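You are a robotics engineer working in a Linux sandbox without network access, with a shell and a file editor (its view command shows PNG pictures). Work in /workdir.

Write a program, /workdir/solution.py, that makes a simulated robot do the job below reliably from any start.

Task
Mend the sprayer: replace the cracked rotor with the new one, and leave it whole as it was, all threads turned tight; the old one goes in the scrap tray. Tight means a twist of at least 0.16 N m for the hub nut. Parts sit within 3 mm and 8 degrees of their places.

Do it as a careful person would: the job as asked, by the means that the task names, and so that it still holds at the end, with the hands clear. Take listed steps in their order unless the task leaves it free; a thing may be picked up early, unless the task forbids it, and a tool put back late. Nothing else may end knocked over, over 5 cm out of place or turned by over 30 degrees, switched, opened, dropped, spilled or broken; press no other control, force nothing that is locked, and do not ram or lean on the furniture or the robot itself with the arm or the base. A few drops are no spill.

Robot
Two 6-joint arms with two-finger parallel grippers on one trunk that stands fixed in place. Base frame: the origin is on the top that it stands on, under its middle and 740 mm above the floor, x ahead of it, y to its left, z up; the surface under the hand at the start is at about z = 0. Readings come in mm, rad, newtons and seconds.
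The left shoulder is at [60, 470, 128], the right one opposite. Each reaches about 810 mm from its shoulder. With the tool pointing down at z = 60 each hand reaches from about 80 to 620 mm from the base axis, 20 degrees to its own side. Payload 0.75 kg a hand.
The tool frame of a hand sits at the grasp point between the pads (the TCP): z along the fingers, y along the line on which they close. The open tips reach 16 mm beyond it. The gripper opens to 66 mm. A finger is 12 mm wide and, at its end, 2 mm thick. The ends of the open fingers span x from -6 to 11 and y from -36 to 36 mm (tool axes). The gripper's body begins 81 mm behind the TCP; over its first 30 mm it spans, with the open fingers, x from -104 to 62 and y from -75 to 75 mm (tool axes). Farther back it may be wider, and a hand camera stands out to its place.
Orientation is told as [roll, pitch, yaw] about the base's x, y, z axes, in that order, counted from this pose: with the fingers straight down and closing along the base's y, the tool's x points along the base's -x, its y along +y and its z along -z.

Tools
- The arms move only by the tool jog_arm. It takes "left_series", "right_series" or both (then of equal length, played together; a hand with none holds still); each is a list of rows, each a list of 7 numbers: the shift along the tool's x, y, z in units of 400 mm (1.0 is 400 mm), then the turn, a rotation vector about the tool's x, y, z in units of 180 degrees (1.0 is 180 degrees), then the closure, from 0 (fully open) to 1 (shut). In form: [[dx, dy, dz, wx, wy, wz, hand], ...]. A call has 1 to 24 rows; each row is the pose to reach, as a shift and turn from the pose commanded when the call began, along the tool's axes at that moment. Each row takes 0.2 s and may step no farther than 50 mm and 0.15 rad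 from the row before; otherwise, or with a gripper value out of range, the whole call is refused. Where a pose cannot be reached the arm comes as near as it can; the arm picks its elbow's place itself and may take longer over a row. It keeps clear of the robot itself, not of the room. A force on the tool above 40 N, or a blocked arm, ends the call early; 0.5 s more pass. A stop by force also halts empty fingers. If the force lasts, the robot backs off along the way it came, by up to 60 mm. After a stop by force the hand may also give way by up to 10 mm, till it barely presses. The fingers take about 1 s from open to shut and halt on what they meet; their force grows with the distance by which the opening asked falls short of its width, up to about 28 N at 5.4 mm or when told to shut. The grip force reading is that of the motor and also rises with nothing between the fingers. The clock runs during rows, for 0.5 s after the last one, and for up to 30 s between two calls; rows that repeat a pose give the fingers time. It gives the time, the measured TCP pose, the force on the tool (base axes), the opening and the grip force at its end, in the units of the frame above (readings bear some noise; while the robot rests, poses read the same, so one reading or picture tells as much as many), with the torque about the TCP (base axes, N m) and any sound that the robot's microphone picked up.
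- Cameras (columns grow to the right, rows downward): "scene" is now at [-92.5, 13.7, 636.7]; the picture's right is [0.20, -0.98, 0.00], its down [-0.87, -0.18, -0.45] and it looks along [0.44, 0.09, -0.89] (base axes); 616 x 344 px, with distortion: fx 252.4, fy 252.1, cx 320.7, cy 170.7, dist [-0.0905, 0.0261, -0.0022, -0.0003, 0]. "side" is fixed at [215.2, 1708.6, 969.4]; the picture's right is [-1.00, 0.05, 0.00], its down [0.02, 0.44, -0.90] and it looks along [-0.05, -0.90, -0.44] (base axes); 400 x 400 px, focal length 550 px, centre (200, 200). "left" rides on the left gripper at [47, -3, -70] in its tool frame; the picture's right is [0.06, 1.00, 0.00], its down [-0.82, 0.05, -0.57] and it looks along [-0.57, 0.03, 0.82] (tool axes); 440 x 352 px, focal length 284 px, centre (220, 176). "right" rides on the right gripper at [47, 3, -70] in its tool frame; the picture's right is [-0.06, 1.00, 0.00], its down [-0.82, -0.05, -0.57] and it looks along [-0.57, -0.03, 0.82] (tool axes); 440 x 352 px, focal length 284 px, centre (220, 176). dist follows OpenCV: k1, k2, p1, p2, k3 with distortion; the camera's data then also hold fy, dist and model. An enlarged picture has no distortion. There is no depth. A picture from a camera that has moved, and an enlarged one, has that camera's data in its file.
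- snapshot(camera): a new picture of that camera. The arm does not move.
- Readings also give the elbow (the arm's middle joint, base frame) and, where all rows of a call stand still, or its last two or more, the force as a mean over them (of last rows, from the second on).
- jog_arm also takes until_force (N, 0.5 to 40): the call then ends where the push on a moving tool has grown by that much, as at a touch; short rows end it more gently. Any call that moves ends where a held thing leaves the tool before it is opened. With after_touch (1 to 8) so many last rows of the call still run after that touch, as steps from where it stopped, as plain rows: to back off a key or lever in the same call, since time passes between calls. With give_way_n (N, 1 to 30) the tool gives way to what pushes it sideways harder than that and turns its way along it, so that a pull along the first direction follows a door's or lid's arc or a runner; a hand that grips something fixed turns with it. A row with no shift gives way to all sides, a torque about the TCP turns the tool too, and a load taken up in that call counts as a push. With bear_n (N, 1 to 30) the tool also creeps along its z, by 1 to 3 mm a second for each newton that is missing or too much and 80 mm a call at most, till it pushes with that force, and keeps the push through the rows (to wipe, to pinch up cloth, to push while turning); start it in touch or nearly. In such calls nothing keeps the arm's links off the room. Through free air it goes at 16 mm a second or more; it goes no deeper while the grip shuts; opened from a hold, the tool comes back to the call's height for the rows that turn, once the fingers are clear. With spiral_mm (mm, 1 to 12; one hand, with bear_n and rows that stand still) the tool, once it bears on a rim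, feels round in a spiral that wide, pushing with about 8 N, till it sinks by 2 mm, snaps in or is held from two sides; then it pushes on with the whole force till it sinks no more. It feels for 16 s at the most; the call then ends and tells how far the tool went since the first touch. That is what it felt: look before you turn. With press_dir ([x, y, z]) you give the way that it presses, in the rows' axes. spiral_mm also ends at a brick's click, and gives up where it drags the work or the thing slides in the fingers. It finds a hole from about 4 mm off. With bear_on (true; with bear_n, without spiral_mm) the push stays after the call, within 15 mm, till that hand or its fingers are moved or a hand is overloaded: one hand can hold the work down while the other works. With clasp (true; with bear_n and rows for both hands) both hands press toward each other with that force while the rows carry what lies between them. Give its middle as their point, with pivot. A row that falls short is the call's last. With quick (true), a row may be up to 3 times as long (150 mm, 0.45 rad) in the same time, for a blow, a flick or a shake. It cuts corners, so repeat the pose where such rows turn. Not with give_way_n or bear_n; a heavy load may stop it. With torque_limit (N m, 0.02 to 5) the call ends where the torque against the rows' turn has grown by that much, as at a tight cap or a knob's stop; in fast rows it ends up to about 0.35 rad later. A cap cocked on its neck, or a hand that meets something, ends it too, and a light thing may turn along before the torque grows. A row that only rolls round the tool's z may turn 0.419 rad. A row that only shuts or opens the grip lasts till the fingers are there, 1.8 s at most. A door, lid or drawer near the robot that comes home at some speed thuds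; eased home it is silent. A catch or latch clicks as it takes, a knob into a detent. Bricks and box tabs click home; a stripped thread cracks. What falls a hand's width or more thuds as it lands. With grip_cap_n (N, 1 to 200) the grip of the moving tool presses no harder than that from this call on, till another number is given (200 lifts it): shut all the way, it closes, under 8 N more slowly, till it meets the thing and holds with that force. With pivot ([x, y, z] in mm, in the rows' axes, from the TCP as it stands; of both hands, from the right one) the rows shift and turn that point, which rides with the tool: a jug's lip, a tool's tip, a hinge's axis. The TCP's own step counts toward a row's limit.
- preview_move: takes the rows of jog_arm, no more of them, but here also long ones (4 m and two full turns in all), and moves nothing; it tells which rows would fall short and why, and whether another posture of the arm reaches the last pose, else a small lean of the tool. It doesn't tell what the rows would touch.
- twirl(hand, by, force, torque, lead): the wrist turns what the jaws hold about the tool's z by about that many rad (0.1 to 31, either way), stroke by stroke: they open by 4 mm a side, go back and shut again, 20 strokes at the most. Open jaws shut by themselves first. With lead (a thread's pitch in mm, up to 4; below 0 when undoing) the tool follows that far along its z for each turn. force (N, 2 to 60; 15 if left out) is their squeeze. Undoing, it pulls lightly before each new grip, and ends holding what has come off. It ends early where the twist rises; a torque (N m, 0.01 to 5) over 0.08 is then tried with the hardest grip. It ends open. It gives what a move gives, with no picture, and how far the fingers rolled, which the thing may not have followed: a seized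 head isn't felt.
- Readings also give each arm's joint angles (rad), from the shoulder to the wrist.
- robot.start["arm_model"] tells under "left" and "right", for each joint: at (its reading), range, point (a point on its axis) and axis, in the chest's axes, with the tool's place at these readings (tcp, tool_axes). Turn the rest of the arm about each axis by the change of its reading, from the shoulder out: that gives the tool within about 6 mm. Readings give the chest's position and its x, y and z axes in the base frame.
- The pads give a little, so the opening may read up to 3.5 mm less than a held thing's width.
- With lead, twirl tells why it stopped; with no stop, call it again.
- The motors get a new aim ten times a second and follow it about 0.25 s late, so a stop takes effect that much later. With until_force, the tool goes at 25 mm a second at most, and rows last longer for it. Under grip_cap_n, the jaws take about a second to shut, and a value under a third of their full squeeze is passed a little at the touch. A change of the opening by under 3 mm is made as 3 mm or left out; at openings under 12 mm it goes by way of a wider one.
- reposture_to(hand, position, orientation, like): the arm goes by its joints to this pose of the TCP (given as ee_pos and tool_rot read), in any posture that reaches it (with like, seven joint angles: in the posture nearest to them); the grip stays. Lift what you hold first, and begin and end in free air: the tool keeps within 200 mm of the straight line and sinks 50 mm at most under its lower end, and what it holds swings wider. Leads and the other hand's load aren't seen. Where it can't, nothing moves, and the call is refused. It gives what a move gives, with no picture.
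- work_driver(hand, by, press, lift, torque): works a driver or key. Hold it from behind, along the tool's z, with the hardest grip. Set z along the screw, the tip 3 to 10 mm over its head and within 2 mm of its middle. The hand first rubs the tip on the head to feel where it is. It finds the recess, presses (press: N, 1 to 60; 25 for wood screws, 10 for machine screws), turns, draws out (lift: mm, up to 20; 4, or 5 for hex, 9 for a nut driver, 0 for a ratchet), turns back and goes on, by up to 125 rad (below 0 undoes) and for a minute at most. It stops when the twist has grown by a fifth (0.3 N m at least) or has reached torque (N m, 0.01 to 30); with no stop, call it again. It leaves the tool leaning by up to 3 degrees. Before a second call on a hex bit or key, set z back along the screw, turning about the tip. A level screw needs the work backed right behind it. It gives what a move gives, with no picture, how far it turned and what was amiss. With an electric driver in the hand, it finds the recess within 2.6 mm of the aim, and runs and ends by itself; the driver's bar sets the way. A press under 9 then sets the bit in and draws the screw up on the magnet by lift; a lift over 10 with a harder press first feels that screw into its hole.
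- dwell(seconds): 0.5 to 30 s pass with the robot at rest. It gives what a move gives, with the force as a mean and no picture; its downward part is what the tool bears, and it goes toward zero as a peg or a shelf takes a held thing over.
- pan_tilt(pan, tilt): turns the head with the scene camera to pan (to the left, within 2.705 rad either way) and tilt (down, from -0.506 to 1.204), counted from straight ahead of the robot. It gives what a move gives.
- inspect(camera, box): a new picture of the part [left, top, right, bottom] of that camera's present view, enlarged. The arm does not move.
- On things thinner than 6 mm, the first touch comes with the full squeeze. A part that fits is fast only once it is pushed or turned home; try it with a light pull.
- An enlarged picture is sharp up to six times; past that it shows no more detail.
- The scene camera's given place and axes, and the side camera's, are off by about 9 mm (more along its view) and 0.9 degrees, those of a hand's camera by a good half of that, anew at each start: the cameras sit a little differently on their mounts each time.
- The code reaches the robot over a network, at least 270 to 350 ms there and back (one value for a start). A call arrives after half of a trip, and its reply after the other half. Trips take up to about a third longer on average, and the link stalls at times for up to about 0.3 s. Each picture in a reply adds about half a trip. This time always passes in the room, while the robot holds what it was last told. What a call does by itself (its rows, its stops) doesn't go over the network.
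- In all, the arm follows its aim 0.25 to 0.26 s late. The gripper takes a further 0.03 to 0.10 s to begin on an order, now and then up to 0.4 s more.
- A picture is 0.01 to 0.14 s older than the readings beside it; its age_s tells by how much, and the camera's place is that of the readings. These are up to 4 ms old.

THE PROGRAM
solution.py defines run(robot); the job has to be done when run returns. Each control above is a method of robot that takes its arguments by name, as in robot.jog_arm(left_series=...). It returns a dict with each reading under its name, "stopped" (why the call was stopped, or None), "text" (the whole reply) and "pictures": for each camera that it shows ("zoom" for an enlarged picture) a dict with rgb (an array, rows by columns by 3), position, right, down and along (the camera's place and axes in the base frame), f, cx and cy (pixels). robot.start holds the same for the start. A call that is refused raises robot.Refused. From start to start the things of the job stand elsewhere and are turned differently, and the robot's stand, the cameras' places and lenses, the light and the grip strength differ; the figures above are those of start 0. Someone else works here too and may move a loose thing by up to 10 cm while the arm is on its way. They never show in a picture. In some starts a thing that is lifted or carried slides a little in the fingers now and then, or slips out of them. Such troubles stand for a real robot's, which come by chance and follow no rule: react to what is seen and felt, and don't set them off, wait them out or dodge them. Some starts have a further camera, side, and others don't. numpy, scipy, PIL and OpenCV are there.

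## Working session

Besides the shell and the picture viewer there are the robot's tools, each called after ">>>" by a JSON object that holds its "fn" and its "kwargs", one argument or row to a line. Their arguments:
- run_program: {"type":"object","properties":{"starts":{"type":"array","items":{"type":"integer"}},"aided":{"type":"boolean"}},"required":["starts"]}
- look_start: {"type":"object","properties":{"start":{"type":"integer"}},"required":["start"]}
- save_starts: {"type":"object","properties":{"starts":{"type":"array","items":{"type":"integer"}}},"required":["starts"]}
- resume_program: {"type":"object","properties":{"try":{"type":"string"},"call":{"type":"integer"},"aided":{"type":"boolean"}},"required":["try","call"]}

Start 0 reads:
time_s: 0.0
left_ee_pos: [324.5, 264.0, 286.6]
left_tool_rot: [0.01, 0.011, -0.002]
left_ft_force: [0.3, 0.5, -0.7]
left_moment: [0.01, -0.05, -0.02]
left_opening: 66.1
left_grip_force: 0.0
left_joint angles: [0.663, -0.054, 0.0, 1.438, -0.002, 1.772, 0.66]
left_elbow: [94.0, 443.1, 431.0]
right_ee_pos: [277.5, -80.3, 285.5]
right_tool_rot: [-0.014, 0.007, 0.005]
right_ft_force: [0.3, -0.3, 0.0]
right_moment: [-0.03, 0.02, -0.01]
right_opening: 66.1
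right_grip_force: 0.0
right_joint angles: [1.061, 0.38, 0.0, 0.846, 0.002, 1.929, 1.056]
right_elbow: [141.0, -324.0, 383.9]
chest position: [-0.1, 0.0, 128.0]
chest axes: [[1.0, 0.0004, 0.0], [-0.0004, 1.0, 0.0], [0.0, 0.0, 1.0]]
head pan, tilt: [0.201, 1.1]
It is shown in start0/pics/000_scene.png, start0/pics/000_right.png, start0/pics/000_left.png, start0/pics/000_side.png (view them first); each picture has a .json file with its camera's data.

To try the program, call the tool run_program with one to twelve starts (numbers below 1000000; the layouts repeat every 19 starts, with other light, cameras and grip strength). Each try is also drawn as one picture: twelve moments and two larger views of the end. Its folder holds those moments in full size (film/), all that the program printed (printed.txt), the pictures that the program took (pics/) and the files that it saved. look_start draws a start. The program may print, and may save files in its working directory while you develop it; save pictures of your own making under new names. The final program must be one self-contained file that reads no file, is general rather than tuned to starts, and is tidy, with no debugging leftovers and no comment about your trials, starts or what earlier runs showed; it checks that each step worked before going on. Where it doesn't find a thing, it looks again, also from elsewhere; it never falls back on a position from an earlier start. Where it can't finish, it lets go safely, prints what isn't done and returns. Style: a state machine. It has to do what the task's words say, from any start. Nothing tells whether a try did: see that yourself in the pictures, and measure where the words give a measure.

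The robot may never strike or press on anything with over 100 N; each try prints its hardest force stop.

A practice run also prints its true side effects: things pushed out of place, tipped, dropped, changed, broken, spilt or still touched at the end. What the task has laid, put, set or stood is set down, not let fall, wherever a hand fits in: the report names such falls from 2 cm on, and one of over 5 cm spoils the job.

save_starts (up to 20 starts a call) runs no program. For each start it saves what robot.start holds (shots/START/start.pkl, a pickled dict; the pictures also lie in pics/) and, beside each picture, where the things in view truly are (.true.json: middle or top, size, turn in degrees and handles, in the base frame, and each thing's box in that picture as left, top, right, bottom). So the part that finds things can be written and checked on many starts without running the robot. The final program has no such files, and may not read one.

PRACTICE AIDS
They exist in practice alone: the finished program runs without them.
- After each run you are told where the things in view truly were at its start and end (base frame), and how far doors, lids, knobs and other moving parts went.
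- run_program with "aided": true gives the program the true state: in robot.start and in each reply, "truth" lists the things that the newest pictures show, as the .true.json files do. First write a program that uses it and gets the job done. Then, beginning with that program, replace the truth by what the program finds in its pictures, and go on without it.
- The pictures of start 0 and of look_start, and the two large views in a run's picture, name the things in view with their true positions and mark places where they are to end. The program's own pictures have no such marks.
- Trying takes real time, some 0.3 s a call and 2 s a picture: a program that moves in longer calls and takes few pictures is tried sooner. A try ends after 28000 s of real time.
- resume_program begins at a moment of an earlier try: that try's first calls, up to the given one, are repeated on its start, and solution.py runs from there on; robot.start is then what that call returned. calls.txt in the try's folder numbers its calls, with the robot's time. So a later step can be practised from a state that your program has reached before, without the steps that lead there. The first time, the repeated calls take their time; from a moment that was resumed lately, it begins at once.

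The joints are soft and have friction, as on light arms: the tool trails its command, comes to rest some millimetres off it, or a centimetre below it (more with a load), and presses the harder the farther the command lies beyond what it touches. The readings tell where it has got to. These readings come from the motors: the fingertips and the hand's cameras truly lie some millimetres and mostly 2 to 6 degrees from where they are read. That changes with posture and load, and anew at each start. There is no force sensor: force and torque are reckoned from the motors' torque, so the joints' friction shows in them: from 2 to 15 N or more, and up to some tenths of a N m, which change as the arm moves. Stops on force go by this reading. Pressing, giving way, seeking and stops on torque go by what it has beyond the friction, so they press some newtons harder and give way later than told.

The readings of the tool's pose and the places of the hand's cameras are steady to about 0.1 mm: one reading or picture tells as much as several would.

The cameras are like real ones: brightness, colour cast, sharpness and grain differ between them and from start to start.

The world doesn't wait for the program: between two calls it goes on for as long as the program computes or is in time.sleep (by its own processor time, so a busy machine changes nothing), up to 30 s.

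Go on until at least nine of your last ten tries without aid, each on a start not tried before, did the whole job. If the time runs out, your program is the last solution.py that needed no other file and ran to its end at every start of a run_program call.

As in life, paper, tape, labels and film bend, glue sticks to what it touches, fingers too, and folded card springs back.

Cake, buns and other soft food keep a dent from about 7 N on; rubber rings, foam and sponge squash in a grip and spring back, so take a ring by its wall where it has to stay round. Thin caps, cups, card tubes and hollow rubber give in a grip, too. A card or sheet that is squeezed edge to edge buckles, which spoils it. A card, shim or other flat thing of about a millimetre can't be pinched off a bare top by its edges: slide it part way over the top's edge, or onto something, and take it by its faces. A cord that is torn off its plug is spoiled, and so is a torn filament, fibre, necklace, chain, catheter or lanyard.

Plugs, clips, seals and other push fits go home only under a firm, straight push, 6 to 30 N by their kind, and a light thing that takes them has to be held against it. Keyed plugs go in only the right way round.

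```bash
cd /workdir; ls -laR . | head -50; for f in start0/pics/*.json; do echo $f; cat $f; echo; done; nproc; free -g; python3 -c "import sys, numpy, scipy, cv2; print(sys.version, numpy.__version__, scipy.__version__, cv2.__version__)"
```

```text
.:
total 16
drwxr-xr-x  4 agent agent 4096 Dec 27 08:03 .
drwxr-xr-x 22 root  root  4096 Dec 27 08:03 ..
drwxr-xr-x  2 agent agent 4096 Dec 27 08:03 pics
drwxr-xr-x  3 agent agent 4096 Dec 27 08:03 start0

./pics:
total 8
drwxr-xr-x 2 agent agent 4096 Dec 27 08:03 .
drwxr-xr-x 4 agent agent 4096 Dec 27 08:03 ..

./start0:
total 12
drwxr-xr-x 3 agent agent 4096 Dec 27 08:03 .
drwxr-xr-x 4 agent agent 4096 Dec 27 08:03 ..
drwxr-xr-x 2 agent agent 4096 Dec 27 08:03 pics

./start0/pics:
total 900
drwxr-xr-x 2 agent agent   4096 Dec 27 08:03 .
drwxr-xr-x 3 agent agent   4096 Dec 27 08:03 ..
-rw-r--r-- 1 agent agent    194 Jan  1  1970 000_left.json
-rw-r--r-- 1 agent agent 199658 Jan  1  1970 000_left.png
-rw-r--r-- 1 agent agent    195 Jan  1  1970 000_right.json
-rw-r--r-- 1 agent agent 193979 Jan  1  1970 000_right.png
-rw-r--r-- 1 agent agent    273 Jan  1  1970 000_scene.json
-rw-r--r-- 1 agent agent 293216 Jan  1  1970 000_scene.png
-rw-r--r-- 1 agent agent    195 Jan  1  1970 000_side.json
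-rw-r--r-- 1 agent agent 202390 Jan  1  1970 000_side.png
start0/pics/000_left.json
{"position": [277.7, 260.2, 357.1], "right": [-0.0584, 0.9982, 0.0109], "down": [0.8217, 0.0418, 0.5684], "along": [0.567, 0.0421, -0.8227], "f": 283.5, "cx": 220.0, "cy": 176.0, "age_s": 0.024}
start0/pics/000_right.json
{"position": [231.9, -77.1, 356.0], "right": [0.0541, 0.9984, -0.013], "down": [0.8203, -0.037, 0.5707], "along": [0.5694, -0.0415, -0.8211], "f": 283.5, "cx": 220.0, "cy": 176.0, "age_s": 0.025}
start0/pics/000_scene.json
{"position": [-92.5, 13.7, 636.7], "right": [0.2002, -0.9798, 0.0], "down": [-0.8732, -0.1784, -0.4535], "along": [0.4443, 0.0908, -0.8913], "f": 252.4, "cx": 320.7, "cy": 170.7, "fy": 252.1, "dist": [-0.0905, 0.0261, -0.0022, -0.0003, 0], "model": "radial", "age_s": 0.04}
start0/pics/000_side.json
{"position": [215.2, 1708.6, 969.4], "right": [-0.9985, 0.0545, 0.0], "down": [0.0239, 0.4385, -0.8984], "along": [-0.049, -0.8971, -0.4392], "f": 549.5, "cx": 200.0, "cy": 200.0, "age_s": 0.102}
2
               total        used        free      shared  buff/cache   available
Mem:               3           0           3           0           0           3
Swap:              0           0           0
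3.13.15 (main, Aug  5 2026, 12:25:43) [GCC 15.3.0] 2.3.5 1.16.1 4.12.0
```

View /workdir/start0/pics/000_scene.png

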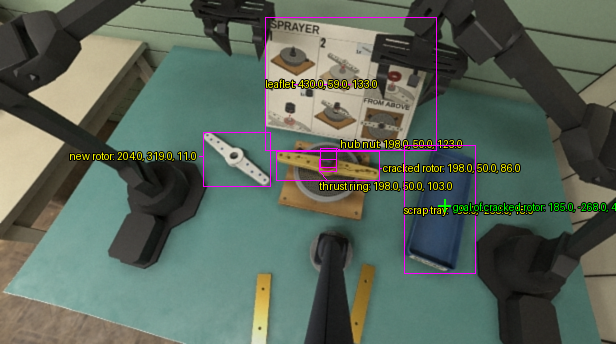

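View /workdir/start0/pics/000_right.png

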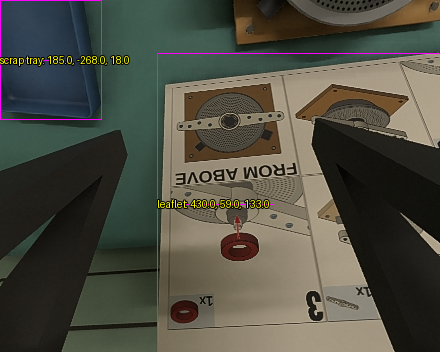

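View /workdir/start0/pics/000_left.png

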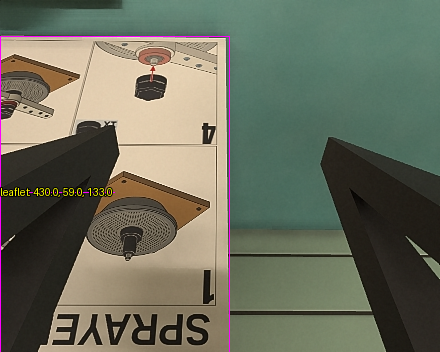

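View /workdir/start0/pics/000_side.png

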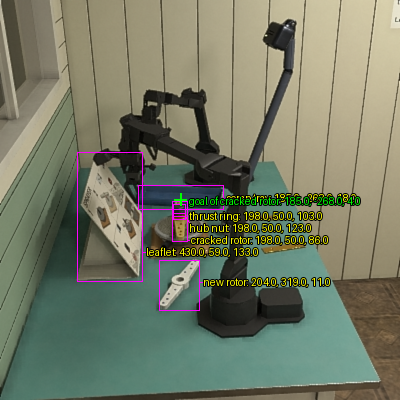

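>>> {"fn": "save_starts", "kwargs": {
  "starts": [0,1,2,3,4,5,6,7,8,9,10,11,12,13,14,15,16,17,18]
}}

```text
shots/0: start.pkl, pics/000_scene.true.json, pics/000_right.true.json, pics/000_left.true.json, pics/000_side.true.json
shots/1: start.pkl, pics/000_scene.true.json, pics/000_right.true.json, pics/000_left.true.json, pics/000_side.true.json
shots/2: start.pkl, pics/000_scene.true.json, pics/000_right.true.json, pics/000_left.true.json, pics/000_side.true.json
shots/3: start.pkl, pics/000_scene.true.json, pics/000_right.true.json, pics/000_left.true.json, pics/000_side.true.json
shots/4: start.pkl, pics/000_scene.true.json, pics/000_right.true.json, pics/000_left.true.json, pics/000_side.true.json
shots/5: start.pkl, pics/000_scene.true.json, pics/000_right.true.json, pics/000_left.true.json, pics/000_side.true.json
shots/6: start.pkl, pics/000_scene.true.json, pics/000_right.true.json, pics/000_left.true.json, pics/000_side.true.json
shots/7: start.pkl, pics/000_scene.true.json, pics/000_right.true.json, pics/000_left.true.json, pics/000_side.true.json
shots/8: start.pkl, pics/000_scene.true.json, pics/000_right.true.json, pics/000_left.true.json, pics/000_side.true.json
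shots/9: start.pkl, pics/000_scene.true.json, pics/000_right.true.json, pics/000_left.true.json, pics/000_side.true.json
shots/10: start.pkl, pics/000_scene.true.json, pics/000_right.true.json, pics/000_left.true.json, pics/000_side.true.json
shots/11: start.pkl, pics/000_scene.true.json, pics/000_right.true.json, pics/000_left.true.json, pics/000_side.true.json
shots/12: start.pkl, pics/000_scene.true.json, pics/000_right.true.json, pics/000_left.true.json, pics/000_side.true.json
shots/13: start.pkl, pics/000_scene.true.json, pics/000_right.true.json, pics/000_left.true.json, pics/000_side.true.json
shots/14: start.pkl, pics/000_scene.true.json, pics/000_right.true.json, pics/000_left.true.json, pics/000_side.true.json
shots/15: start.pkl, pics/000_scene.true.json, pics/000_right.true.json, pics/000_left.true.json, pics/000_side.true.json
shots/16: start.pkl, pics/000_scene.true.json, pics/000_right.true.json, pics/000_left.true.json, pics/000_side.true.json
shots/17: start.pkl, pics/000_scene.true.json, pics/000_right.true.json, pics/000_left.true.json, pics/000_side.true.json
shots/18: start.pkl, pics/000_scene.true.json, pics/000_right.true.json, pics/000_left.true.json, pics/000_side.true.json
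```

```bash
cd /workdir; ls shots/0 shots/0/pics; cat shots/0/pics/000_scene.true.json; python3 -c "
import pickle
d=pickle.load(open('shots/0/start.pkl','rb'))
for k,v in d.items():
    if k=='pictures':
        for c,p in v.items(): print(c,{a:(b if a!='rgb' else b.shape) for a,b in p.items()})
    else: print(k,':',v)
"
```

```text
shots/0:
pics
start.pkl

shots/0/pics:
000_left.json
000_left.png
000_left.true.json
000_right.json
000_right.png
000_right.true.json
000_scene.json
000_scene.png
000_scene.true.json
000_side.json
000_side.png
000_side.true.json
{"time_s": 0.0, "things": [{"name": "new rotor", "centre": [204.0, 319.0, 11.0], "size": [260.0, 52.0, 22.0], "yaw": 64.0, "tilt": 0, "foot_top_z": [0.0, 22.0], "box": [203, 132, 270, 186]}, {"name": "thrust ring", "centre": [198.0, 50.0, 103.0], "size": [42.0, 42.0, 11.0], "yaw": -90.0, "tilt": 0, "foot_top_z": [97.0, 108.0], "box": [319, 159, 336, 171]}, {"name": "hub nut", "centre": [198.0, 50.0, 123.0], "size": [39.0, 39.0, 28.0], "yaw": -90.0, "tilt": 0, "foot_top_z": [109.0, 137.0], "box": [320, 148, 336, 167]}, {"name": "cracked rotor", "centre": [198.0, 50.0, 86.0], "size": [260.0, 52.0, 22.0], "yaw": -90.0, "tilt": 0, "foot_top_z": [75.0, 97.0], "box": [276, 151, 379, 180]}, {"name": "wash scrap tray", "top": [185.0, -268.0, 4.0], "size": [324.0, 114.0], "yaw": -11.0}, {"name": "leaflet", "centre": [430.0, 59.0, 133.0], "size": [420.0, 193.0, 265.0], "yaw": -90.0, "tilt": 0, "foot_top_z": [0.0, 265.0], "box": [265, 17, 436, 150]}, {"name": "scrap tray", "centre": [185.0, -268.0, 18.0], "size": [330.0, 120.0, 35.0], "yaw": -11.0, "tilt": 0, "foot_top_z": [0.0, 35.0], "box": [404, 145, 475, 273]}]}stopped : None
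text : time_s: 0.0
left_ee_pos: [324.5, 264.0, 286.6]
left_tool_rot: [0.01, 0.011, -0.002]
left_ft_force: [0.3, 0.5, -0.7]
left_moment: [0.01, -0.05, -0.02]
left_opening: 66.1
left_grip_force: 0.0
left_joint angles: [0.663, -0.054, 0.0, 1.438, -0.002, 1.772, 0.66]
left_elbow: [94.0, 443.1, 431.0]
right_ee_pos: [277.5, -80.3, 285.5]
right_tool_rot: [-0.014, 0.007, 0.005]
right_ft_force: [0.3, -0.3, 0.0]
right_moment: [-0.03, 0.02, -0.01]
right_opening: 66.1
right_grip_force: 0.0
right_joint angles: [1.061, 0.38, 0.0, 0.846, 0.002, 1.929, 1.056]
right_elbow: [141.0, -324.0, 383.9]
chest position: [-0.1, 0.0, 128.0]
chest axes: [[1.0, 0.0004, 0.0], [-0.0004, 1.0, 0.0], [0.0, 0.0, 1.0]]
head pan, tilt: [0.201, 1.1]
time_s : 0.0
left_ee_pos : [324.5, 264.0, 286.6]
left_tool_rot : [0.01, 0.011, -0.002]
left_ft_force : [0.3, 0.5, -0.7]
left_moment : [0.01, -0.05, -0.02]
left_opening : 66.1
left_grip_force : 0.0
left_joint angles : [0.663, -0.054, 0.0, 1.438, -0.002, 1.772, 0.66]
left_elbow : [94.0, 443.1, 431.0]
right_ee_pos : [277.5, -80.3, 285.5]
right_tool_rot : [-0.014, 0.007, 0.005]
right_ft_force : [0.3, -0.3, 0.0]
right_moment : [-0.03, 0.02, -0.01]
right_opening : 66.1
right_grip_force : 0.0
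right_joint angles : [1.061, 0.38, 0.0, 0.846, 0.002, 1.929, 1.056]
right_elbow : [141.0, -324.0, 383.9]
chest position : [-0.1, 0.0, 128.0]
chest axes : [[1.0, 0.0004, 0.0], [-0.0004, 1.0, 0.0], [0.0, 0.0, 1.0]]
head pan, tilt : [0.201, 1.1]
scene {'position': array([-92.5,  13.7, 636.7]), 'right': array([ 0.2002, -0.9798,  0.    ]), 'down': array([-0.8732, -0.1784, -0.4535]), 'along': array([ 0.4443,  0.0908, -0.8913]), 'f': 252.4, 'cx': 320.7, 'cy': 170.7, 'fy': 252.1, 'dist': array([-0.0905,  0.0261, -0.0022, -0.0003,  0.    ]), 'model': 'radial', 'age_s': 0.04, 'rgb': (344, 616, 3)}
right {'position': array([231.9, -77.1, 356. ]), 'right': array([ 0.0541,  0.9984, -0.013 ]), 'down': array([ 0.8203, -0.037 ,  0.5707]), 'along': array([ 0.5694, -0.0415, -0.8211]), 'f': 283.5, 'cx': 220.0, 'cy': 176.0, 'age_s': 0.025, 'rgb': (352, 440, 3)}
left {'position': array([277.7, 260.2, 357.1]), 'right': array([-0.0584,  0.9982,  0.0109]), 'down': array([0.8217, 0.0418, 0.5684]), 'along': array([ 0.567 ,  0.0421, -0.8227]), 'f': 283.5, 'cx': 220.0, 'cy': 176.0, 'age_s': 0.024, 'rgb': (352, 440, 3)}
side {'position': array([ 215.2, 1708.6,  969.4]), 'right': array([-0.9985,  0.0545,  0.    ]), 'down': array([ 0.0239,  0.4385, -0.8984]), 'along': array([-0.049 , -0.8971, -0.4392]), 'f': 549.5, 'cx': 200.0, 'cy': 200.0, 'age_s': 0.102, 'rgb': (400, 400, 3)}
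arm_model : {'left': {'at': [0.66253, -0.05393, 0.0, 1.43867, -0.00087, 1.77186, 0.65973], 'range': [[-3.05433, 3.05433], [-1.81514, 1.22173], [0.0, 0.0], [0.03491, 3.10669], [-3.05433, 3.05433], [-1.8326, 2.19911], [-3.05433, 3.05433]], 'point': [[60.0, 470.0, -48.0], [60.0, 470.0, 0.0], [60.0, 470.0, 0.0], [94.1, 443.4, 302.8], [249.1, 322.5, 339.8], [326.6, 262.0, 358.3], [325.4, 263.1, 253.6]], 'axis': [[0.0, 0.0, -1.0], [0.6152, 0.7884, 0.0], [0.0, 0.0, 0.0], [0.6152, 0.7884, 0.0], [-0.7748, 0.6045, -0.185], [0.615, 0.7885, 0.0009], [0.0113, -0.01, 0.9999]], 'slides': [False, False, False, False, False, False, False], 'tcp': [324.4, 264.0, 158.6], 'tool_axes': [[-0.9999, 0.0018, 0.0105], [0.0019, 0.9999, 0.0099], [-0.0105, 0.01, -0.9999]]}, 'right': {'at': [1.06099, 0.38066, 0.0, 0.84736, 0.00105, 1.92929, 1.05523], 'range': [[-3.05433, 3.05433], [-1.81514, 1.22173], [0.0, 0.0], [0.03491, 3.10669], [-3.05433, 3.05433], [-1.8326, 2.19911], [-3.05433, 3.05433]], 'point': [[60.0, -470.0, -48.0], [60.0, -470.0, 0.0], [60.0, -470.0, 0.0], [141.4, -324.5, 256.4], [233.3, -160.0, 323.7], [279.2, -77.8, 357.3], [278.3, -79.2, 252.6]], 'axis': [[0.0, 0.0, 1.0], [-0.8729, 0.488, 0.0], [0.0, 0.0, 0.0], [-0.8729, 0.488, 0.0], [0.4596, 0.8221, 0.3362], [-0.873, 0.4877, 0.001], [-0.0085, -0.0132, -0.9999]], 'slides': [False, False, False, False, False, False, False], 'tcp': [277.6, -80.5, 157.6], 'tool_axes': [[-1.0, -0.0053, 0.0078], [-0.0054, 0.9999, -0.0131], [-0.0077, -0.0132, -0.9999]]}}
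```

```bash
cd /workdir; python3 -c "
import pickle, json
for s in range(19):
    d=pickle.load(open(f'shots/{s}/start.pkl','rb'))
    print('start',s, d['left_ee_pos'], d['right_ee_pos'], d['head pan, tilt'], d['chest position'], list(d['pictures']), d['pictures']['scene']['position'], d['pictures']['scene']['f'])
    t=json.load(open(f'shots/{s}/pics/000_scene.true.json'))
    for th in t['things']:
        if 'centre' in th: print('    ',th['name'],th['centre'],th['size'],th['yaw'],th['foot_top_z'])
"
python3 -c "
import pickle, numpy as np, cv2
ims=[]
for s in range(19):
    d=pickle.load(open(f'shots/{s}/start.pkl','rb'))
    im=d['pictures']['scene']['rgb'][:,:,::-1].copy()
    cv2.putText(im,str(s),(5,25),0,0.9,(0,0,255),2)
    ims.append(im)
ims.append(ims[0]*0)
import os
os.makedirs('v',exist_ok=True)
for k in range(0,20,6):
    L=ims[k:k+6]
    while len(L)<6: L.append(ims[0]*0)
    cv2.imwrite(f'v/m{k//6}.png',np.vstack([np.hstack(L[i:i+2]) for i in (0,2,4)]))
"
```

```text
start 0 [324.5, 264.0, 286.6] [277.5, -80.3, 285.5] [0.201, 1.1] [-0.1, 0.0, 128.0] ['scene', 'right', 'left', 'side'] [-92.5  13.7 636.7] 252.4
     new rotor [204.0, 319.0, 11.0] [260.0, 52.0, 22.0] 64.0 [0.0, 22.0]
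     thrust ring [198.0, 50.0, 103.0] [42.0, 42.0, 11.0] -90.0 [97.0, 108.0]
     hub nut [198.0, 50.0, 123.0] [39.0, 39.0, 28.0] -90.0 [109.0, 137.0]
     cracked rotor [198.0, 50.0, 86.0] [260.0, 52.0, 22.0] -90.0 [75.0, 97.0]
     leaflet [430.0, 59.0, 133.0] [420.0, 193.0, 265.0] -90.0 [0.0, 265.0]
     scrap tray [185.0, -268.0, 18.0] [330.0, 120.0, 35.0] -11.0 [0.0, 35.0]
start 1 [305.4, 178.6, 312.3] [284.0, -53.9, 285.2] [0.119, 1.065] [-0.2, -0.0, 128.1] ['scene', 'right', 'left', 'side'] [-88.8   8.4 639.2] 275.3
     new rotor [378.0, 343.0, 11.0] [260.0, 52.0, 22.0] 57.0 [0.0, 22.0]
     thrust ring [398.0, 50.0, 103.0] [42.0, 42.0, 11.0] -90.0 [97.0, 108.0]
     hub nut [398.0, 50.0, 123.0] [39.0, 39.0, 28.0] -90.0 [109.0, 137.0]
     cracked rotor [398.0, 50.0, 86.0] [260.0, 52.0, 22.0] -90.0 [75.0, 97.0]
     long chime bar [108.0, -90.0, 3.0] [32.0, 170.0, 6.0] -95.0 [0.0, 6.0]
     scrap tray [330.0, -260.0, 18.0] [330.0, 120.0, 35.0] 22.0 [0.0, 35.0]
     short chime bar [48.0, 130.0, 3.0] [32.0, 150.0, 6.0] -79.0 [0.0, 6.0]
     leaflet [675.0, 41.0, 133.0] [420.0, 193.0, 265.0] -78.0 [0.0, 265.0]Traceback (most recent call last):
  File "<string>", line 5, in <module>
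    print('start',s, d['left_ee_pos'], d['right_ee_pos'], d['head pan, tilt'], d['chest position'], list(d['pictures']), d['pictures']['scene']['position'], d['pictures']['scene']['f'])
                                                          ~^^^^^^^^^^^^^^^^^^
KeyError: 'head pan, tilt'
```

View /workdir/v/m0.png

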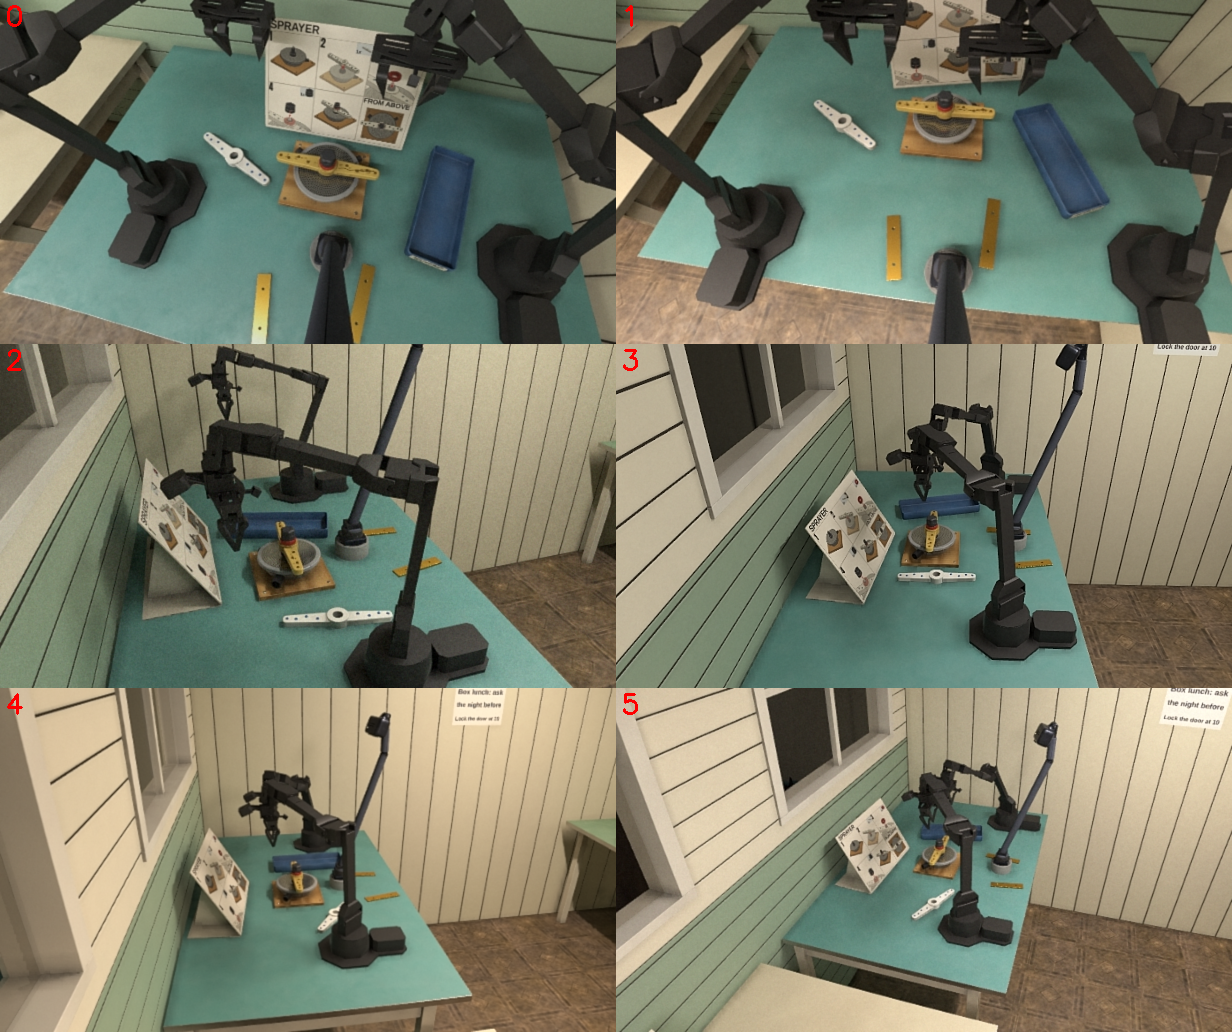

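View /workdir/v/m1.png

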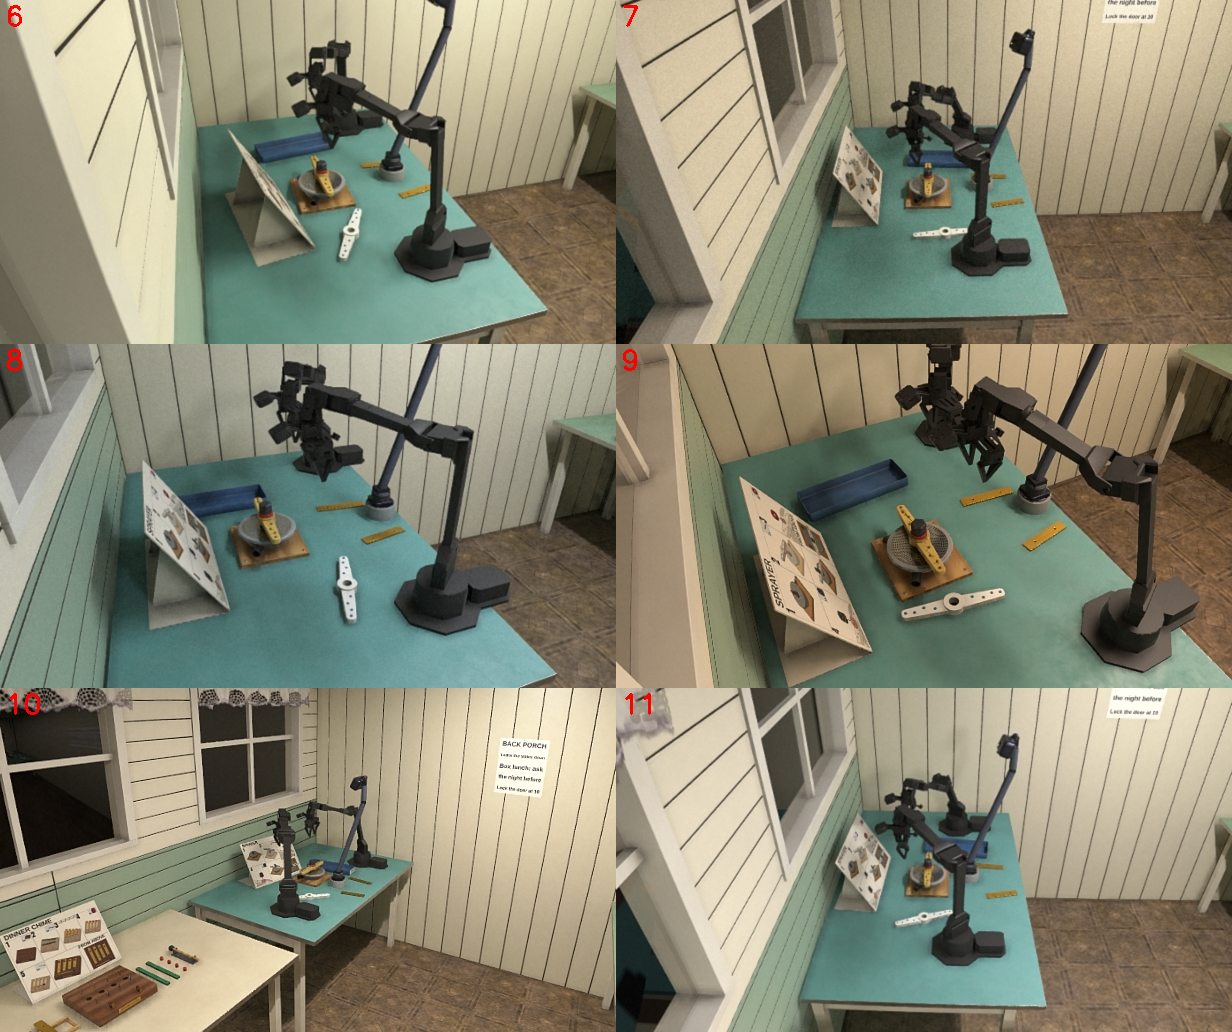

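View /workdir/v/m2.png

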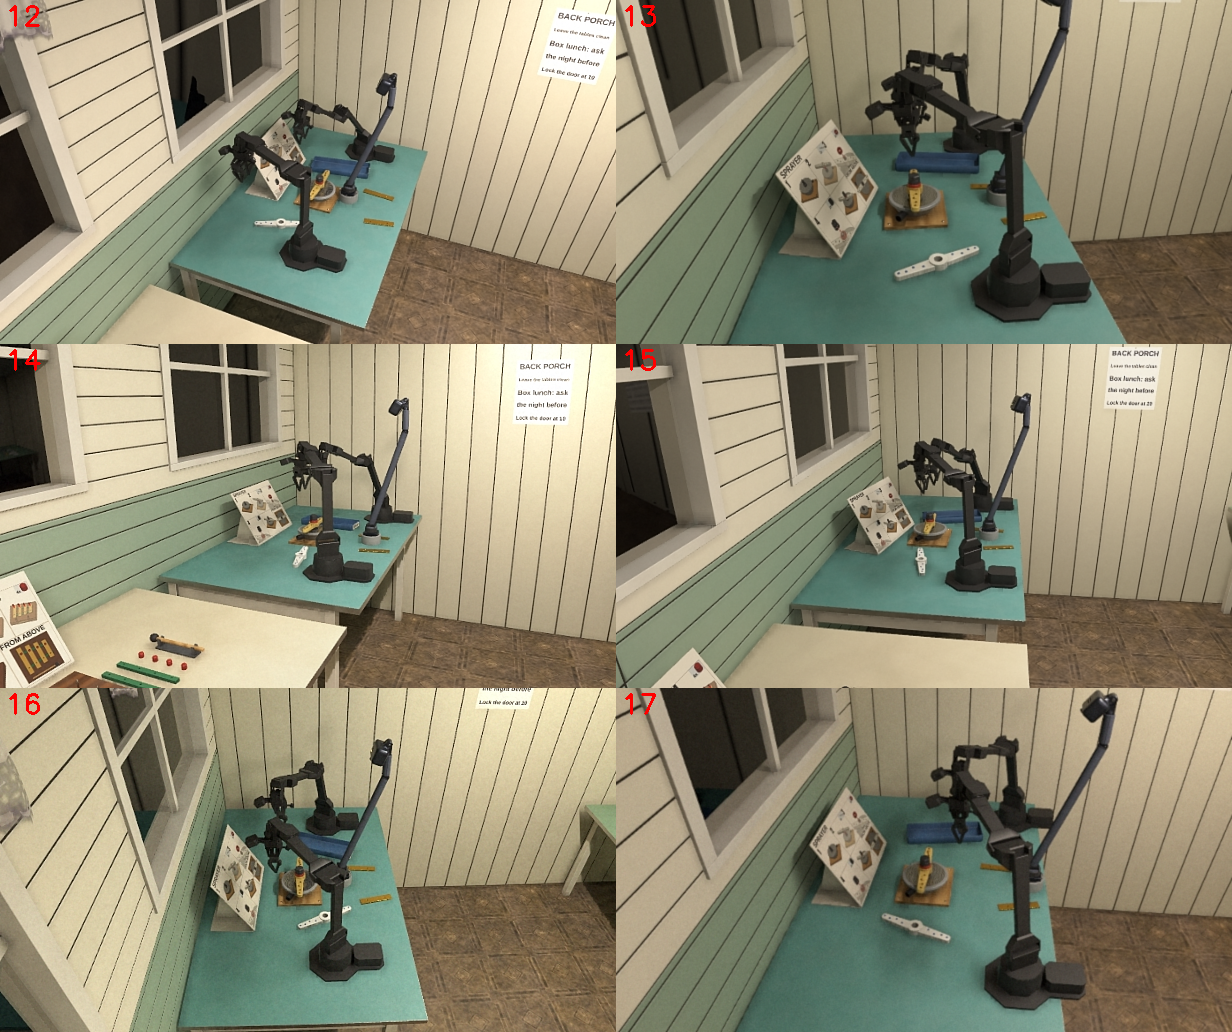

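```bash
cd /workdir; python3 -c "
import pickle, json, numpy as np
for s in range(19):
    d=pickle.load(open(f'shots/{s}/start.pkl','rb'))
    p=d['pictures']['scene']
    print('start',s, d['left_ee_pos'], d['right_ee_pos'], d.get('head pan, tilt'), list(d['pictures']), p['position'], p['f'], 'sh',d['arm_model']['left']['point'][1],d['chest position'], d['pictures']['left']['f'])
    seen={}
    for c in d['pictures']:
        t=json.load(open(f'shots/{s}/pics/000_{c}.true.json'))
        for th in t['things']:
            if 'centre' in th: seen[th['name']]=th
    print('    ',' | '.join(f\"{n}: {[int(x) for x in seen[n]['centre']]} {int(seen[n]['yaw'])}\" for n in ['new rotor','cracked rotor','scrap tray','leaflet','long chime bar','short chime bar'] if n in seen), [n for n in seen if n not in ['new rotor','cracked rotor','scrap tray','leaflet','long chime bar','short chime bar','hub nut','thrust ring']])
"
```

```text
start 0 [324.5, 264.0, 286.6] [277.5, -80.3, 285.5] [0.201, 1.1] ['scene', 'right', 'left', 'side'] [-92.5  13.7 636.7] 252.4 sh [60.0, 470.0, 0.0] [-0.1, 0.0, 128.0] 283.5
     new rotor: [204, 319, 11] 64 | cracked rotor: [198, 50, 86] -90 | scrap tray: [185, -268, 18] -11 | leaflet: [430, 59, 133] -90 []
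start 1 [305.4, 178.6, 312.3] [284.0, -53.9, 285.2] [0.119, 1.065] ['scene', 'right', 'left', 'side'] [-88.8   8.4 639.2] 275.3 sh [60.0, 470.0, 0.0] [-0.2, -0.0, 128.1] 283.5
     new rotor: [378, 343, 11] 57 | cracked rotor: [398, 50, 86] -90 | scrap tray: [330, -260, 18] 22 | leaflet: [675, 41, 133] -78 | long chime bar: [108, -90, 3] -95 | short chime bar: [48, 130, 3] -79 []
start 2 [351.8, 315.4, 287.4] [300.6, -469.6, 325.3] None ['scene', 'right', 'left', 'side'] [ 382.3 1060.9  711.2] 446.3 sh [60.0, 470.0, 0.0] [-0.1, -0.0, 128.2] 283.5
     new rotor: [131, 286, 11] -11 | cracked rotor: [198, 50, 86] -90 | scrap tray: [189, -195, 18] -15 | leaflet: [495, -53, 133] -88 []
start 3 [316.6, 157.4, 286.6] [278.0, -78.5, 285.7] None ['scene', 'right', 'left', 'side'] [ 191.  1403.1  901.9] 446.3 sh [60.0, 470.0, 0.0] [-0.1, 0.1, 128.0] 283.5
     new rotor: [271, 228, 11] 3 | cracked rotor: [298, 50, 86] -90 | scrap tray: [289, -256, 18] 15 | leaflet: [563, 152, 133] -95 | long chime bar: [8, -90, 3] -95 []
start 4 [299.5, 188.5, 308.1] [282.5, -60.3, 285.0] None ['scene', 'right', 'left', 'side'] [ 340.6 1700.8  921.4] 446.3 sh [60.0, 470.0, 0.0] [0.0, -0.0, 127.9] 283.5
     new rotor: [68, 253, 11] 53 | cracked rotor: [198, 50, 86] -90 | scrap tray: [119, -221, 18] 1 | leaflet: [509, 124, 133] -94 []
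start 5 [290.3, 201.8, 316.1] [285.4, -45.8, 285.1] None ['scene', 'right', 'left', 'side'] [-252.3 1797.8 1223.2] 446.3 sh [60.0, 470.0, 0.0] [0.0, -0.1, 128.0] 283.5
     new rotor: [225, 367, 11] 66 | cracked rotor: [298, 50, 86] -90 | scrap tray: [318, -241, 18] 14 | leaflet: [599, 161, 133] -94 | long chime bar: [8, -90, 3] -95 []
start 6 [308.7, 172.5, 286.9] [270.4, -101.4, 285.7] None ['scene', 'right', 'left', 'side'] [ 641.5 1394.9  963.7] 446.3 sh [60.0, 470.0, 0.0] [-0.0, 0.0, 128.1] 283.5
     new rotor: [264, 307, 11] -119 | cracked rotor: [298, 50, 86] -90 | scrap tray: [329, -302, 18] 8 | leaflet: [520, 156, 133] -81 | long chime bar: [8, -90, 3] -95 []
start 7 [288.0, 205.7, 286.5] [286.1, -39.8, 287.3] None ['scene', 'right', 'left', 'side'] [ 230.1 1724.8 1176.8] 446.3 sh [60.0, 470.0, 0.0] [-0.1, -0.1, 127.9] 283.5
     new rotor: [180, 338, 11] -174 | cracked rotor: [248, 50, 86] -90 | scrap tray: [187, -236, 18] -5 | leaflet: [563, 66, 133] -88 | long chime bar: [-42, -90, 3] -95 []
start 8 [289.2, 203.3, 286.8] [272.8, -92.6, 286.0] None ['scene', 'right', 'left', 'side'] [ 603.  1166.4  742.9] 446.3 sh [60.0, 470.0, 0.0] [0.2, -0.1, 128.2] 283.5
     new rotor: [253, 338, 11] -107 | cracked rotor: [398, 50, 86] -90 | scrap tray: [511, -235, 18] 1 | leaflet: [658, 121, 133] -88 | long chime bar: [108, -90, 3] -95 | short chime bar: [48, 130, 3] -79 []
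start 9 [272.1, 97.4, 286.0] [269.9, -101.1, 285.9] None ['scene', 'right', 'left', 'side'] [703.3 786.8 901.1] 446.3 sh [60.0, 470.0, 0.0] [0.2, -0.0, 127.9] 283.5
     new rotor: [389, 226, 11] 169 | cracked rotor: [398, 50, 86] -90 | scrap tray: [469, -293, 18] 5 | long chime bar: [108, -90, 3] -95 | short chime bar: [48, 130, 3] -79 []
start 10 [301.4, 184.6, 286.5] [269.3, -104.6, 286.4] None ['scene', 'right', 'left', 'side'] [-1307.   2344.3  1135. ] 446.3 sh [60.0, 470.0, 0.0] [-0.0, -0.0, 128.1] 283.5
     new rotor: [46, 274, 11] -136 | cracked rotor: [198, 0, 86] -90 | scrap tray: [186, -228, 18] 6 | leaflet: [458, 115, 133] -101 []
start 11 [290.0, 202.2, 286.6] [282.5, -57.1, 285.3] None ['scene', 'right', 'left', 'side'] [ 104.2 1735.7 1356.1] 446.3 sh [60.0, 470.0, 0.0] [0.1, -0.1, 127.9] 283.5
     new rotor: [203, 313, 11] 20 | cracked rotor: [198, 50, 86] -90 | scrap tray: [59, -233, 18] -7 | leaflet: [508, 56, 133] -92 []
start 12 [389.5, 380.8, 286.8] [286.5, -39.0, 284.9] None ['scene', 'right', 'left', 'side'] [-498.1 1820.3 1461.9] 446.3 sh [60.0, 470.0, 0.0] [-0.0, 0.1, 127.9] 283.5
     new rotor: [237, 333, 11] -157 | cracked rotor: [148, 50, 86] -90 | scrap tray: [126, -237, 18] 10 | leaflet: [436, -37, 133] -88 []
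start 13 [309.4, 171.0, 286.1] [275.0, -88.3, 285.9] None ['scene', 'right', 'left', 'side'] [ 300.2 1322.   781. ] 446.3 sh [60.0, 470.0, 0.0] [-0.0, 0.0, 128.1] 283.5
     new rotor: [241, 342, 11] -156 | cracked rotor: [298, 50, 86] -90 | scrap tray: [199, -280, 18] -9 | leaflet: [566, 73, 133] -102 | long chime bar: [8, -90, 3] -95 []
start 14 [286.5, 207.5, 314.3] [282.8, -58.7, 285.3] None ['scene', 'right', 'left', 'side'] [-573.2 2148.   730.1] 446.3 sh [60.0, 470.0, 0.0] [-0.0, 0.0, 127.9] 283.5
     new rotor: [249, 336, 11] 103 | cracked rotor: [298, 50, 86] -90 | scrap tray: [313, -238, 18] -6 | leaflet: [622, 38, 133] -89 | long chime bar: [8, -90, 3] -95 []
start 15 [298.6, 189.5, 312.4] [284.4, -50.8, 285.1] None ['scene', 'right', 'left', 'side'] [ -53.6 2146.9  907.3] 446.3 sh [60.0, 470.0, 0.0] [-0.1, -0.1, 127.9] 283.5
     new rotor: [294, 335, 11] 102 | cracked rotor: [298, 50, 86] -90 | scrap tray: [219, -228, 18] 14 | leaflet: [557, 55, 133] -103 | long chime bar: [8, -90, 3] -95 []
start 16 [289.8, 203.1, 286.8] [271.0, -100.1, 285.9] None ['scene', 'right', 'left', 'side'] [ 164.5 1588.2 1474.2] 446.3 sh [60.0, 470.0, 0.0] [0.0, 0.0, 128.0] 283.5
     new rotor: [88, 242, 11] 25 | cracked rotor: [198, 50, 86] -90 | scrap tray: [83, -260, 18] -20 | leaflet: [481, 93, 133] -92 []
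start 17 [266.7, 110.2, 285.9] [271.1, -98.9, 285.7] None ['scene', 'right', 'left', 'side'] [ 213.3 1360.8 1089.3] 446.3 sh [60.0, 470.0, 0.0] [-0.0, 0.0, 128.0] 283.5
     new rotor: [403, 285, 11] 160 | cracked rotor: [398, 50, 86] -90 | scrap tray: [360, -307, 18] 10 | long chime bar: [108, -90, 3] -95 | short chime bar: [48, 130, 3] -79 []
start 18 [287.2, 206.9, 286.7] [282.2, -63.7, 285.0] None ['scene', 'right', 'left', 'side'] [-2160.9  2552.7  1167.4] 446.3 sh [60.0, 470.0, 0.0] [-0.0, -0.1, 128.0] 283.5
     new rotor: [35, 282, 11] -16 | cracked rotor: [198, 50, 86] -90 | scrap tray: [179, -273, 18] 0 | leaflet: [455, 46, 133] -74 []
```

```bash
cd /workdir; cat > solution.py <<'EOF'
import numpy as np, cv2, pickle
def run(robot):
    print([a for a in dir(robot) if not a.startswith('_')])
    r = robot.inspect(camera='scene', box=[260, 10, 440, 150]); print(r['text'], list(r['pictures']))
    r = robot.inspect(camera='scene', box=[270, 130, 390, 225])
    r = robot.inspect(camera='scene', box=[190, 115, 290, 200])
    r = robot.inspect(camera='right', box=[160, 70, 320, 190])
    r = robot.inspect(camera='right', box=[160, 170, 320, 330])
    r = robot.inspect(camera='left', box=[70, 160, 220, 290])
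    r = robot.inspect(camera='left', box=[70, 30, 220, 150])
    r = robot.inspect(camera='side', box=[140, 180, 220, 260])
    print({k:(v if k!='rgb' else v.shape) for k,v in r['pictures']['zoom'].items()})
    r = robot.jog_arm(left_series=[[0.1,0,0,0,0,0,0],[0.2,0,0,0,0,0,0],[0.3,0,0,0,0,0,0]])
    print(r['text'], list(r['pictures']), list(r))
    r = robot.preview_move(right_series=[[0,1.0,0,0,0,0,0]])
    print(r['text'], list(r))
    r = robot.snapshot(camera='left')
    print(r['text'], list(r['pictures']), list(r))
    print(r.get('truth'))
EOF
```

```text
(no output)
```

>>> {"fn": "run_program", "kwargs": {
  "starts": [0],
  "aided": true
}}

```text
start 0: the program ran to its end; ended at 6 s after 11 calls; force stops 0; side effects: none; picture: runs/002_start0/film.png
truly, at the start (base frame, mm): new rotor middle [204.0, 319.0, 11.0], turned 64.0 degrees; thrust ring middle [198.0, 50.0, 103.0], turned -90.0 degrees; hub nut middle [198.0, 50.0, 123.0], turned -90.0 degrees; cracked rotor middle [198.0, 50.0, 86.0], turned -90.0 degrees; wash scrap tray top [185.0, -268.0, 4.0], turned -11.0 degrees; leaflet middle [430.0, 59.0, 133.0], turned -90.0 degrees; scrap tray middle [185.0, -268.0, 18.0], turned -11.0 degrees
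truly, at the end (base frame, mm): new rotor middle [204.0, 319.0, 11.0], turned 64.0 degrees; thrust ring middle [198.0, 50.0, 103.0], turned -90.0 degrees; hub nut middle [198.0, 50.0, 123.0], turned -90.0 degrees; cracked rotor middle [198.0, 50.0, 86.0], turned -90.0 degrees; wash scrap tray top [185.0, -268.0, 4.0], turned -11.0 degrees; leaflet middle [430.0, 59.0, 133.0], turned -90.0 degrees; scrap tray middle [185.0, -268.0, 18.0], turned -11.0 degrees
: 2747.5, 'cx': 300.0, 'cy': 100.0, 'age_s': 0.058, 'rgb': (400, 400, 3)}
time_s: 4.9
left_ee_pos: [207.8, 263.5, 285.0]
left_tool_rot: [0.014, 0.007, -0.002]
left_ft_force: [1.8, -2.9, 1.3]
left_moment: [-0.05, -0.06, 0.01]
left_opening: 66.1
left_grip_force: 0.2
left_joint angles: [0.951, -0.321, 0.0, 1.714, -0.002, 1.765, 0.948]
left_elbow: [38.1, 501.0, 431.0]
right_ee_pos: [277.8, -80.2, 284.7]
right_tool_rot: [-0.012, 0.007, 0.005]
right_ft_force: [0.9, 2.2, 1.7]
right_moment: [-0.08, 0.08, 0.01]
right_opening: 66.1
right_grip_force: 0.1
right_joint angles: [1.061, 0.38, 0.0, 0.852, 0.0, 1.925, 1.056]
right_elbow: [141.2, -325.0, 385.0]
left joints allow a turn about the tool's z of: [4.014, -2.094]
chest position: [-0.1, 0.0, 128.0]
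chest axes: [[1.0, 0.0, 0.0], [0.0, 1.0, 0.0], [0.0, 0.0, 1.0]]
head pan, tilt: [0.201, 1.1] [] ['stopped', 'text', 'time_s', 'left_ee_pos', 'left_tool_rot', 'left_ft_force', 'left_moment', 'left_opening', 'left_grip_force', 'left_joint angles', 'left_elbow', 'right_ee_pos', 'right_tool_rot', 'right_ft_force', 'right_moment', 'right_opening', 'right_grip_force', 'right_joint angles', 'right_elbow', "left joints allow a turn about the tool's z of", 'chest position', 'chest axes', 'head pan, tilt', 'truth', 'pictures']
right hand would fall short: row 1 (row 1: joint 5 at its end (1 is at the shoulder); short by 355.0 mm and 0.0 rad; no clear posture reaches the last pose from here) ['stopped', 'text', 'right hand would fall short', 'truth', 'pictures']
taken ['left'] ['stopped', 'text', 'taken', 'truth', 'pictures']
[{'name': 'new rotor', 'centre': [204.0, 319.0, 11.0], 'size': [260.0, 52.0, 22.0], 'yaw': 64.0, 'tilt': 0, 'foot_top_z': [0.0, 22.0]}, {'name': 'thrust ring', 'centre': [198.0, 50.0, 103.0], 'size': [42.0, 42.0, 11.0], 'yaw': -90.0, 'tilt': 0, 'foot_top_z': [97.0, 108.0]}, {'name': 'hub nut', 'centre': [198.0, 50.0, 123.0], 'size': [39.0, 39.0, 28.0], 'yaw': -90.0, 'tilt': 0, 'foot_top_z': [109.0, 137.0]}, {'name': 'cracked rotor', 'centre': [198.0, 50.0, 86.0], 'size': [260.0, 52.0, 22.0], 'yaw': -90.0, 'tilt': 0, 'foot_top_z': [75.0, 97.0]}, {'name': 'wash scrap tray', 'top': [185.0, -268.0, 4.0], 'size': [324.0, 114.0], 'yaw': -11.0}, {'name': 'leaflet', 'centre': [430.0, 59.0, 133.0], 'size': [420.0, 193.0, 265.0], 'yaw': -90.0, 'tilt': 0, 'foot_top_z': [0.0, 265.0]}, {'name': 'scrap tray', 'centre': [185.0, -268.0, 18.0], 'size': [330.0, 120.0, 35.0], 'yaw': -11.0, 'tilt': 0, 'foot_top_z': [0.0, 35.0]}]
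```

```bash
cd /workdir; ls -R runs/002_start0; cat runs/002_start0/printed.txt | head -12; cat runs/002_start0/calls.txt; python3 -c "
import cv2, glob, numpy as np
fs=sorted(glob.glob('runs/002_start0/pics/*zoom*.png'))
print(fs)
ims=[cv2.imread(f) for f in fs]
print([i.shape for i in ims])
def pad(i):
    o=np.zeros((420,620,3),np.uint8); h,w=i.shape[:2]; o[:min(h,420),:min(w,620)]=i[:420,:620]; return o
ims=[pad(i) for i in ims]
cv2.imwrite('v/a.png',np.vstack([np.hstack(ims[0:2]),np.hstack(ims[2:4])]))
cv2.imwrite('v/b.png',np.vstack([np.hstack(ims[4:6]),np.hstack(ims[6:8])]))
"
```

```text
runs/002_start0:
calls.txt
film
film.png
pics
printed.txt
solution.py

runs/002_start0/film:
00_0s.png
01_0s.png
02_0s.png
03_5s.png
04_5s.png
05_5s.png
06_5s.png
07_5s.png
08_5s.png
09_6s.png
10_6s.png
11_6s.png

runs/002_start0/pics:
000_left.json
000_left.png
000_right.json
000_right.png
000_scene.json
000_scene.png
000_side.json
000_side.png
001_zoom.json
001_zoom.png
002_zoom.json
002_zoom.png
003_zoom.json
003_zoom.png
004_zoom.json
004_zoom.png
005_zoom.json
005_zoom.png
006_zoom.json
006_zoom.png
007_zoom.json
007_zoom.png
008_zoom.json
008_zoom.png
012_left.json
012_left.png
['Refused', 'start']
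2.35 times; it has an f, cx and cy of its own ['zoom']
{'position': array([ 215.2, 1708.6,  969.4]), 'right': array([-0.9985,  0.0545,  0.    ]), 'down': array([ 0.0239,  0.4385, -0.8984]), 'along': array([-0.049 , -0.8971, -0.4392]), 'f': 2747.5, 'cx': 300.0, 'cy': 100.0, 'age_s': 0.058, 'rgb': (400, 400, 3)}
time_s: 4.9
left_ee_pos: [207.8, 263.5, 285.0]
left_tool_rot: [0.014, 0.007, -0.002]
left_ft_force: [1.8, -2.9, 1.3]
left_moment: [-0.05, -0.06, 0.01]
left_opening: 66.1
left_grip_force: 0.2
left_joint angles: [0.951, -0.321, 0.0, 1.714, -0.002, 1.765, 0.948]
left_elbow: [38.1, 501.0, 431.0]
1 0.2 s inspect
2 0.7 s inspect
3 1.1 s inspect
4 1.6 s inspect
5 2.0 s inspect
6 2.5 s inspect
7 2.9 s inspect
8 3.4 s inspect
9 4.9 s jog_arm
10 5.2 s preview_move
11 5.5 s snapshot
['runs/002_start0/pics/001_zoom.png', 'runs/002_start0/pics/002_zoom.png', 'runs/002_start0/pics/003_zoom.png', 'runs/002_start0/pics/004_zoom.png', 'runs/002_start0/pics/005_zoom.png', 'runs/002_start0/pics/006_zoom.png', 'runs/002_start0/pics/007_zoom.png', 'runs/002_start0/pics/008_zoom.png']
[(346, 616, 3), (346, 616, 3), (346, 616, 3), (352, 440, 3), (352, 440, 3), (352, 440, 3), (352, 440, 3), (400, 400, 3)]
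```

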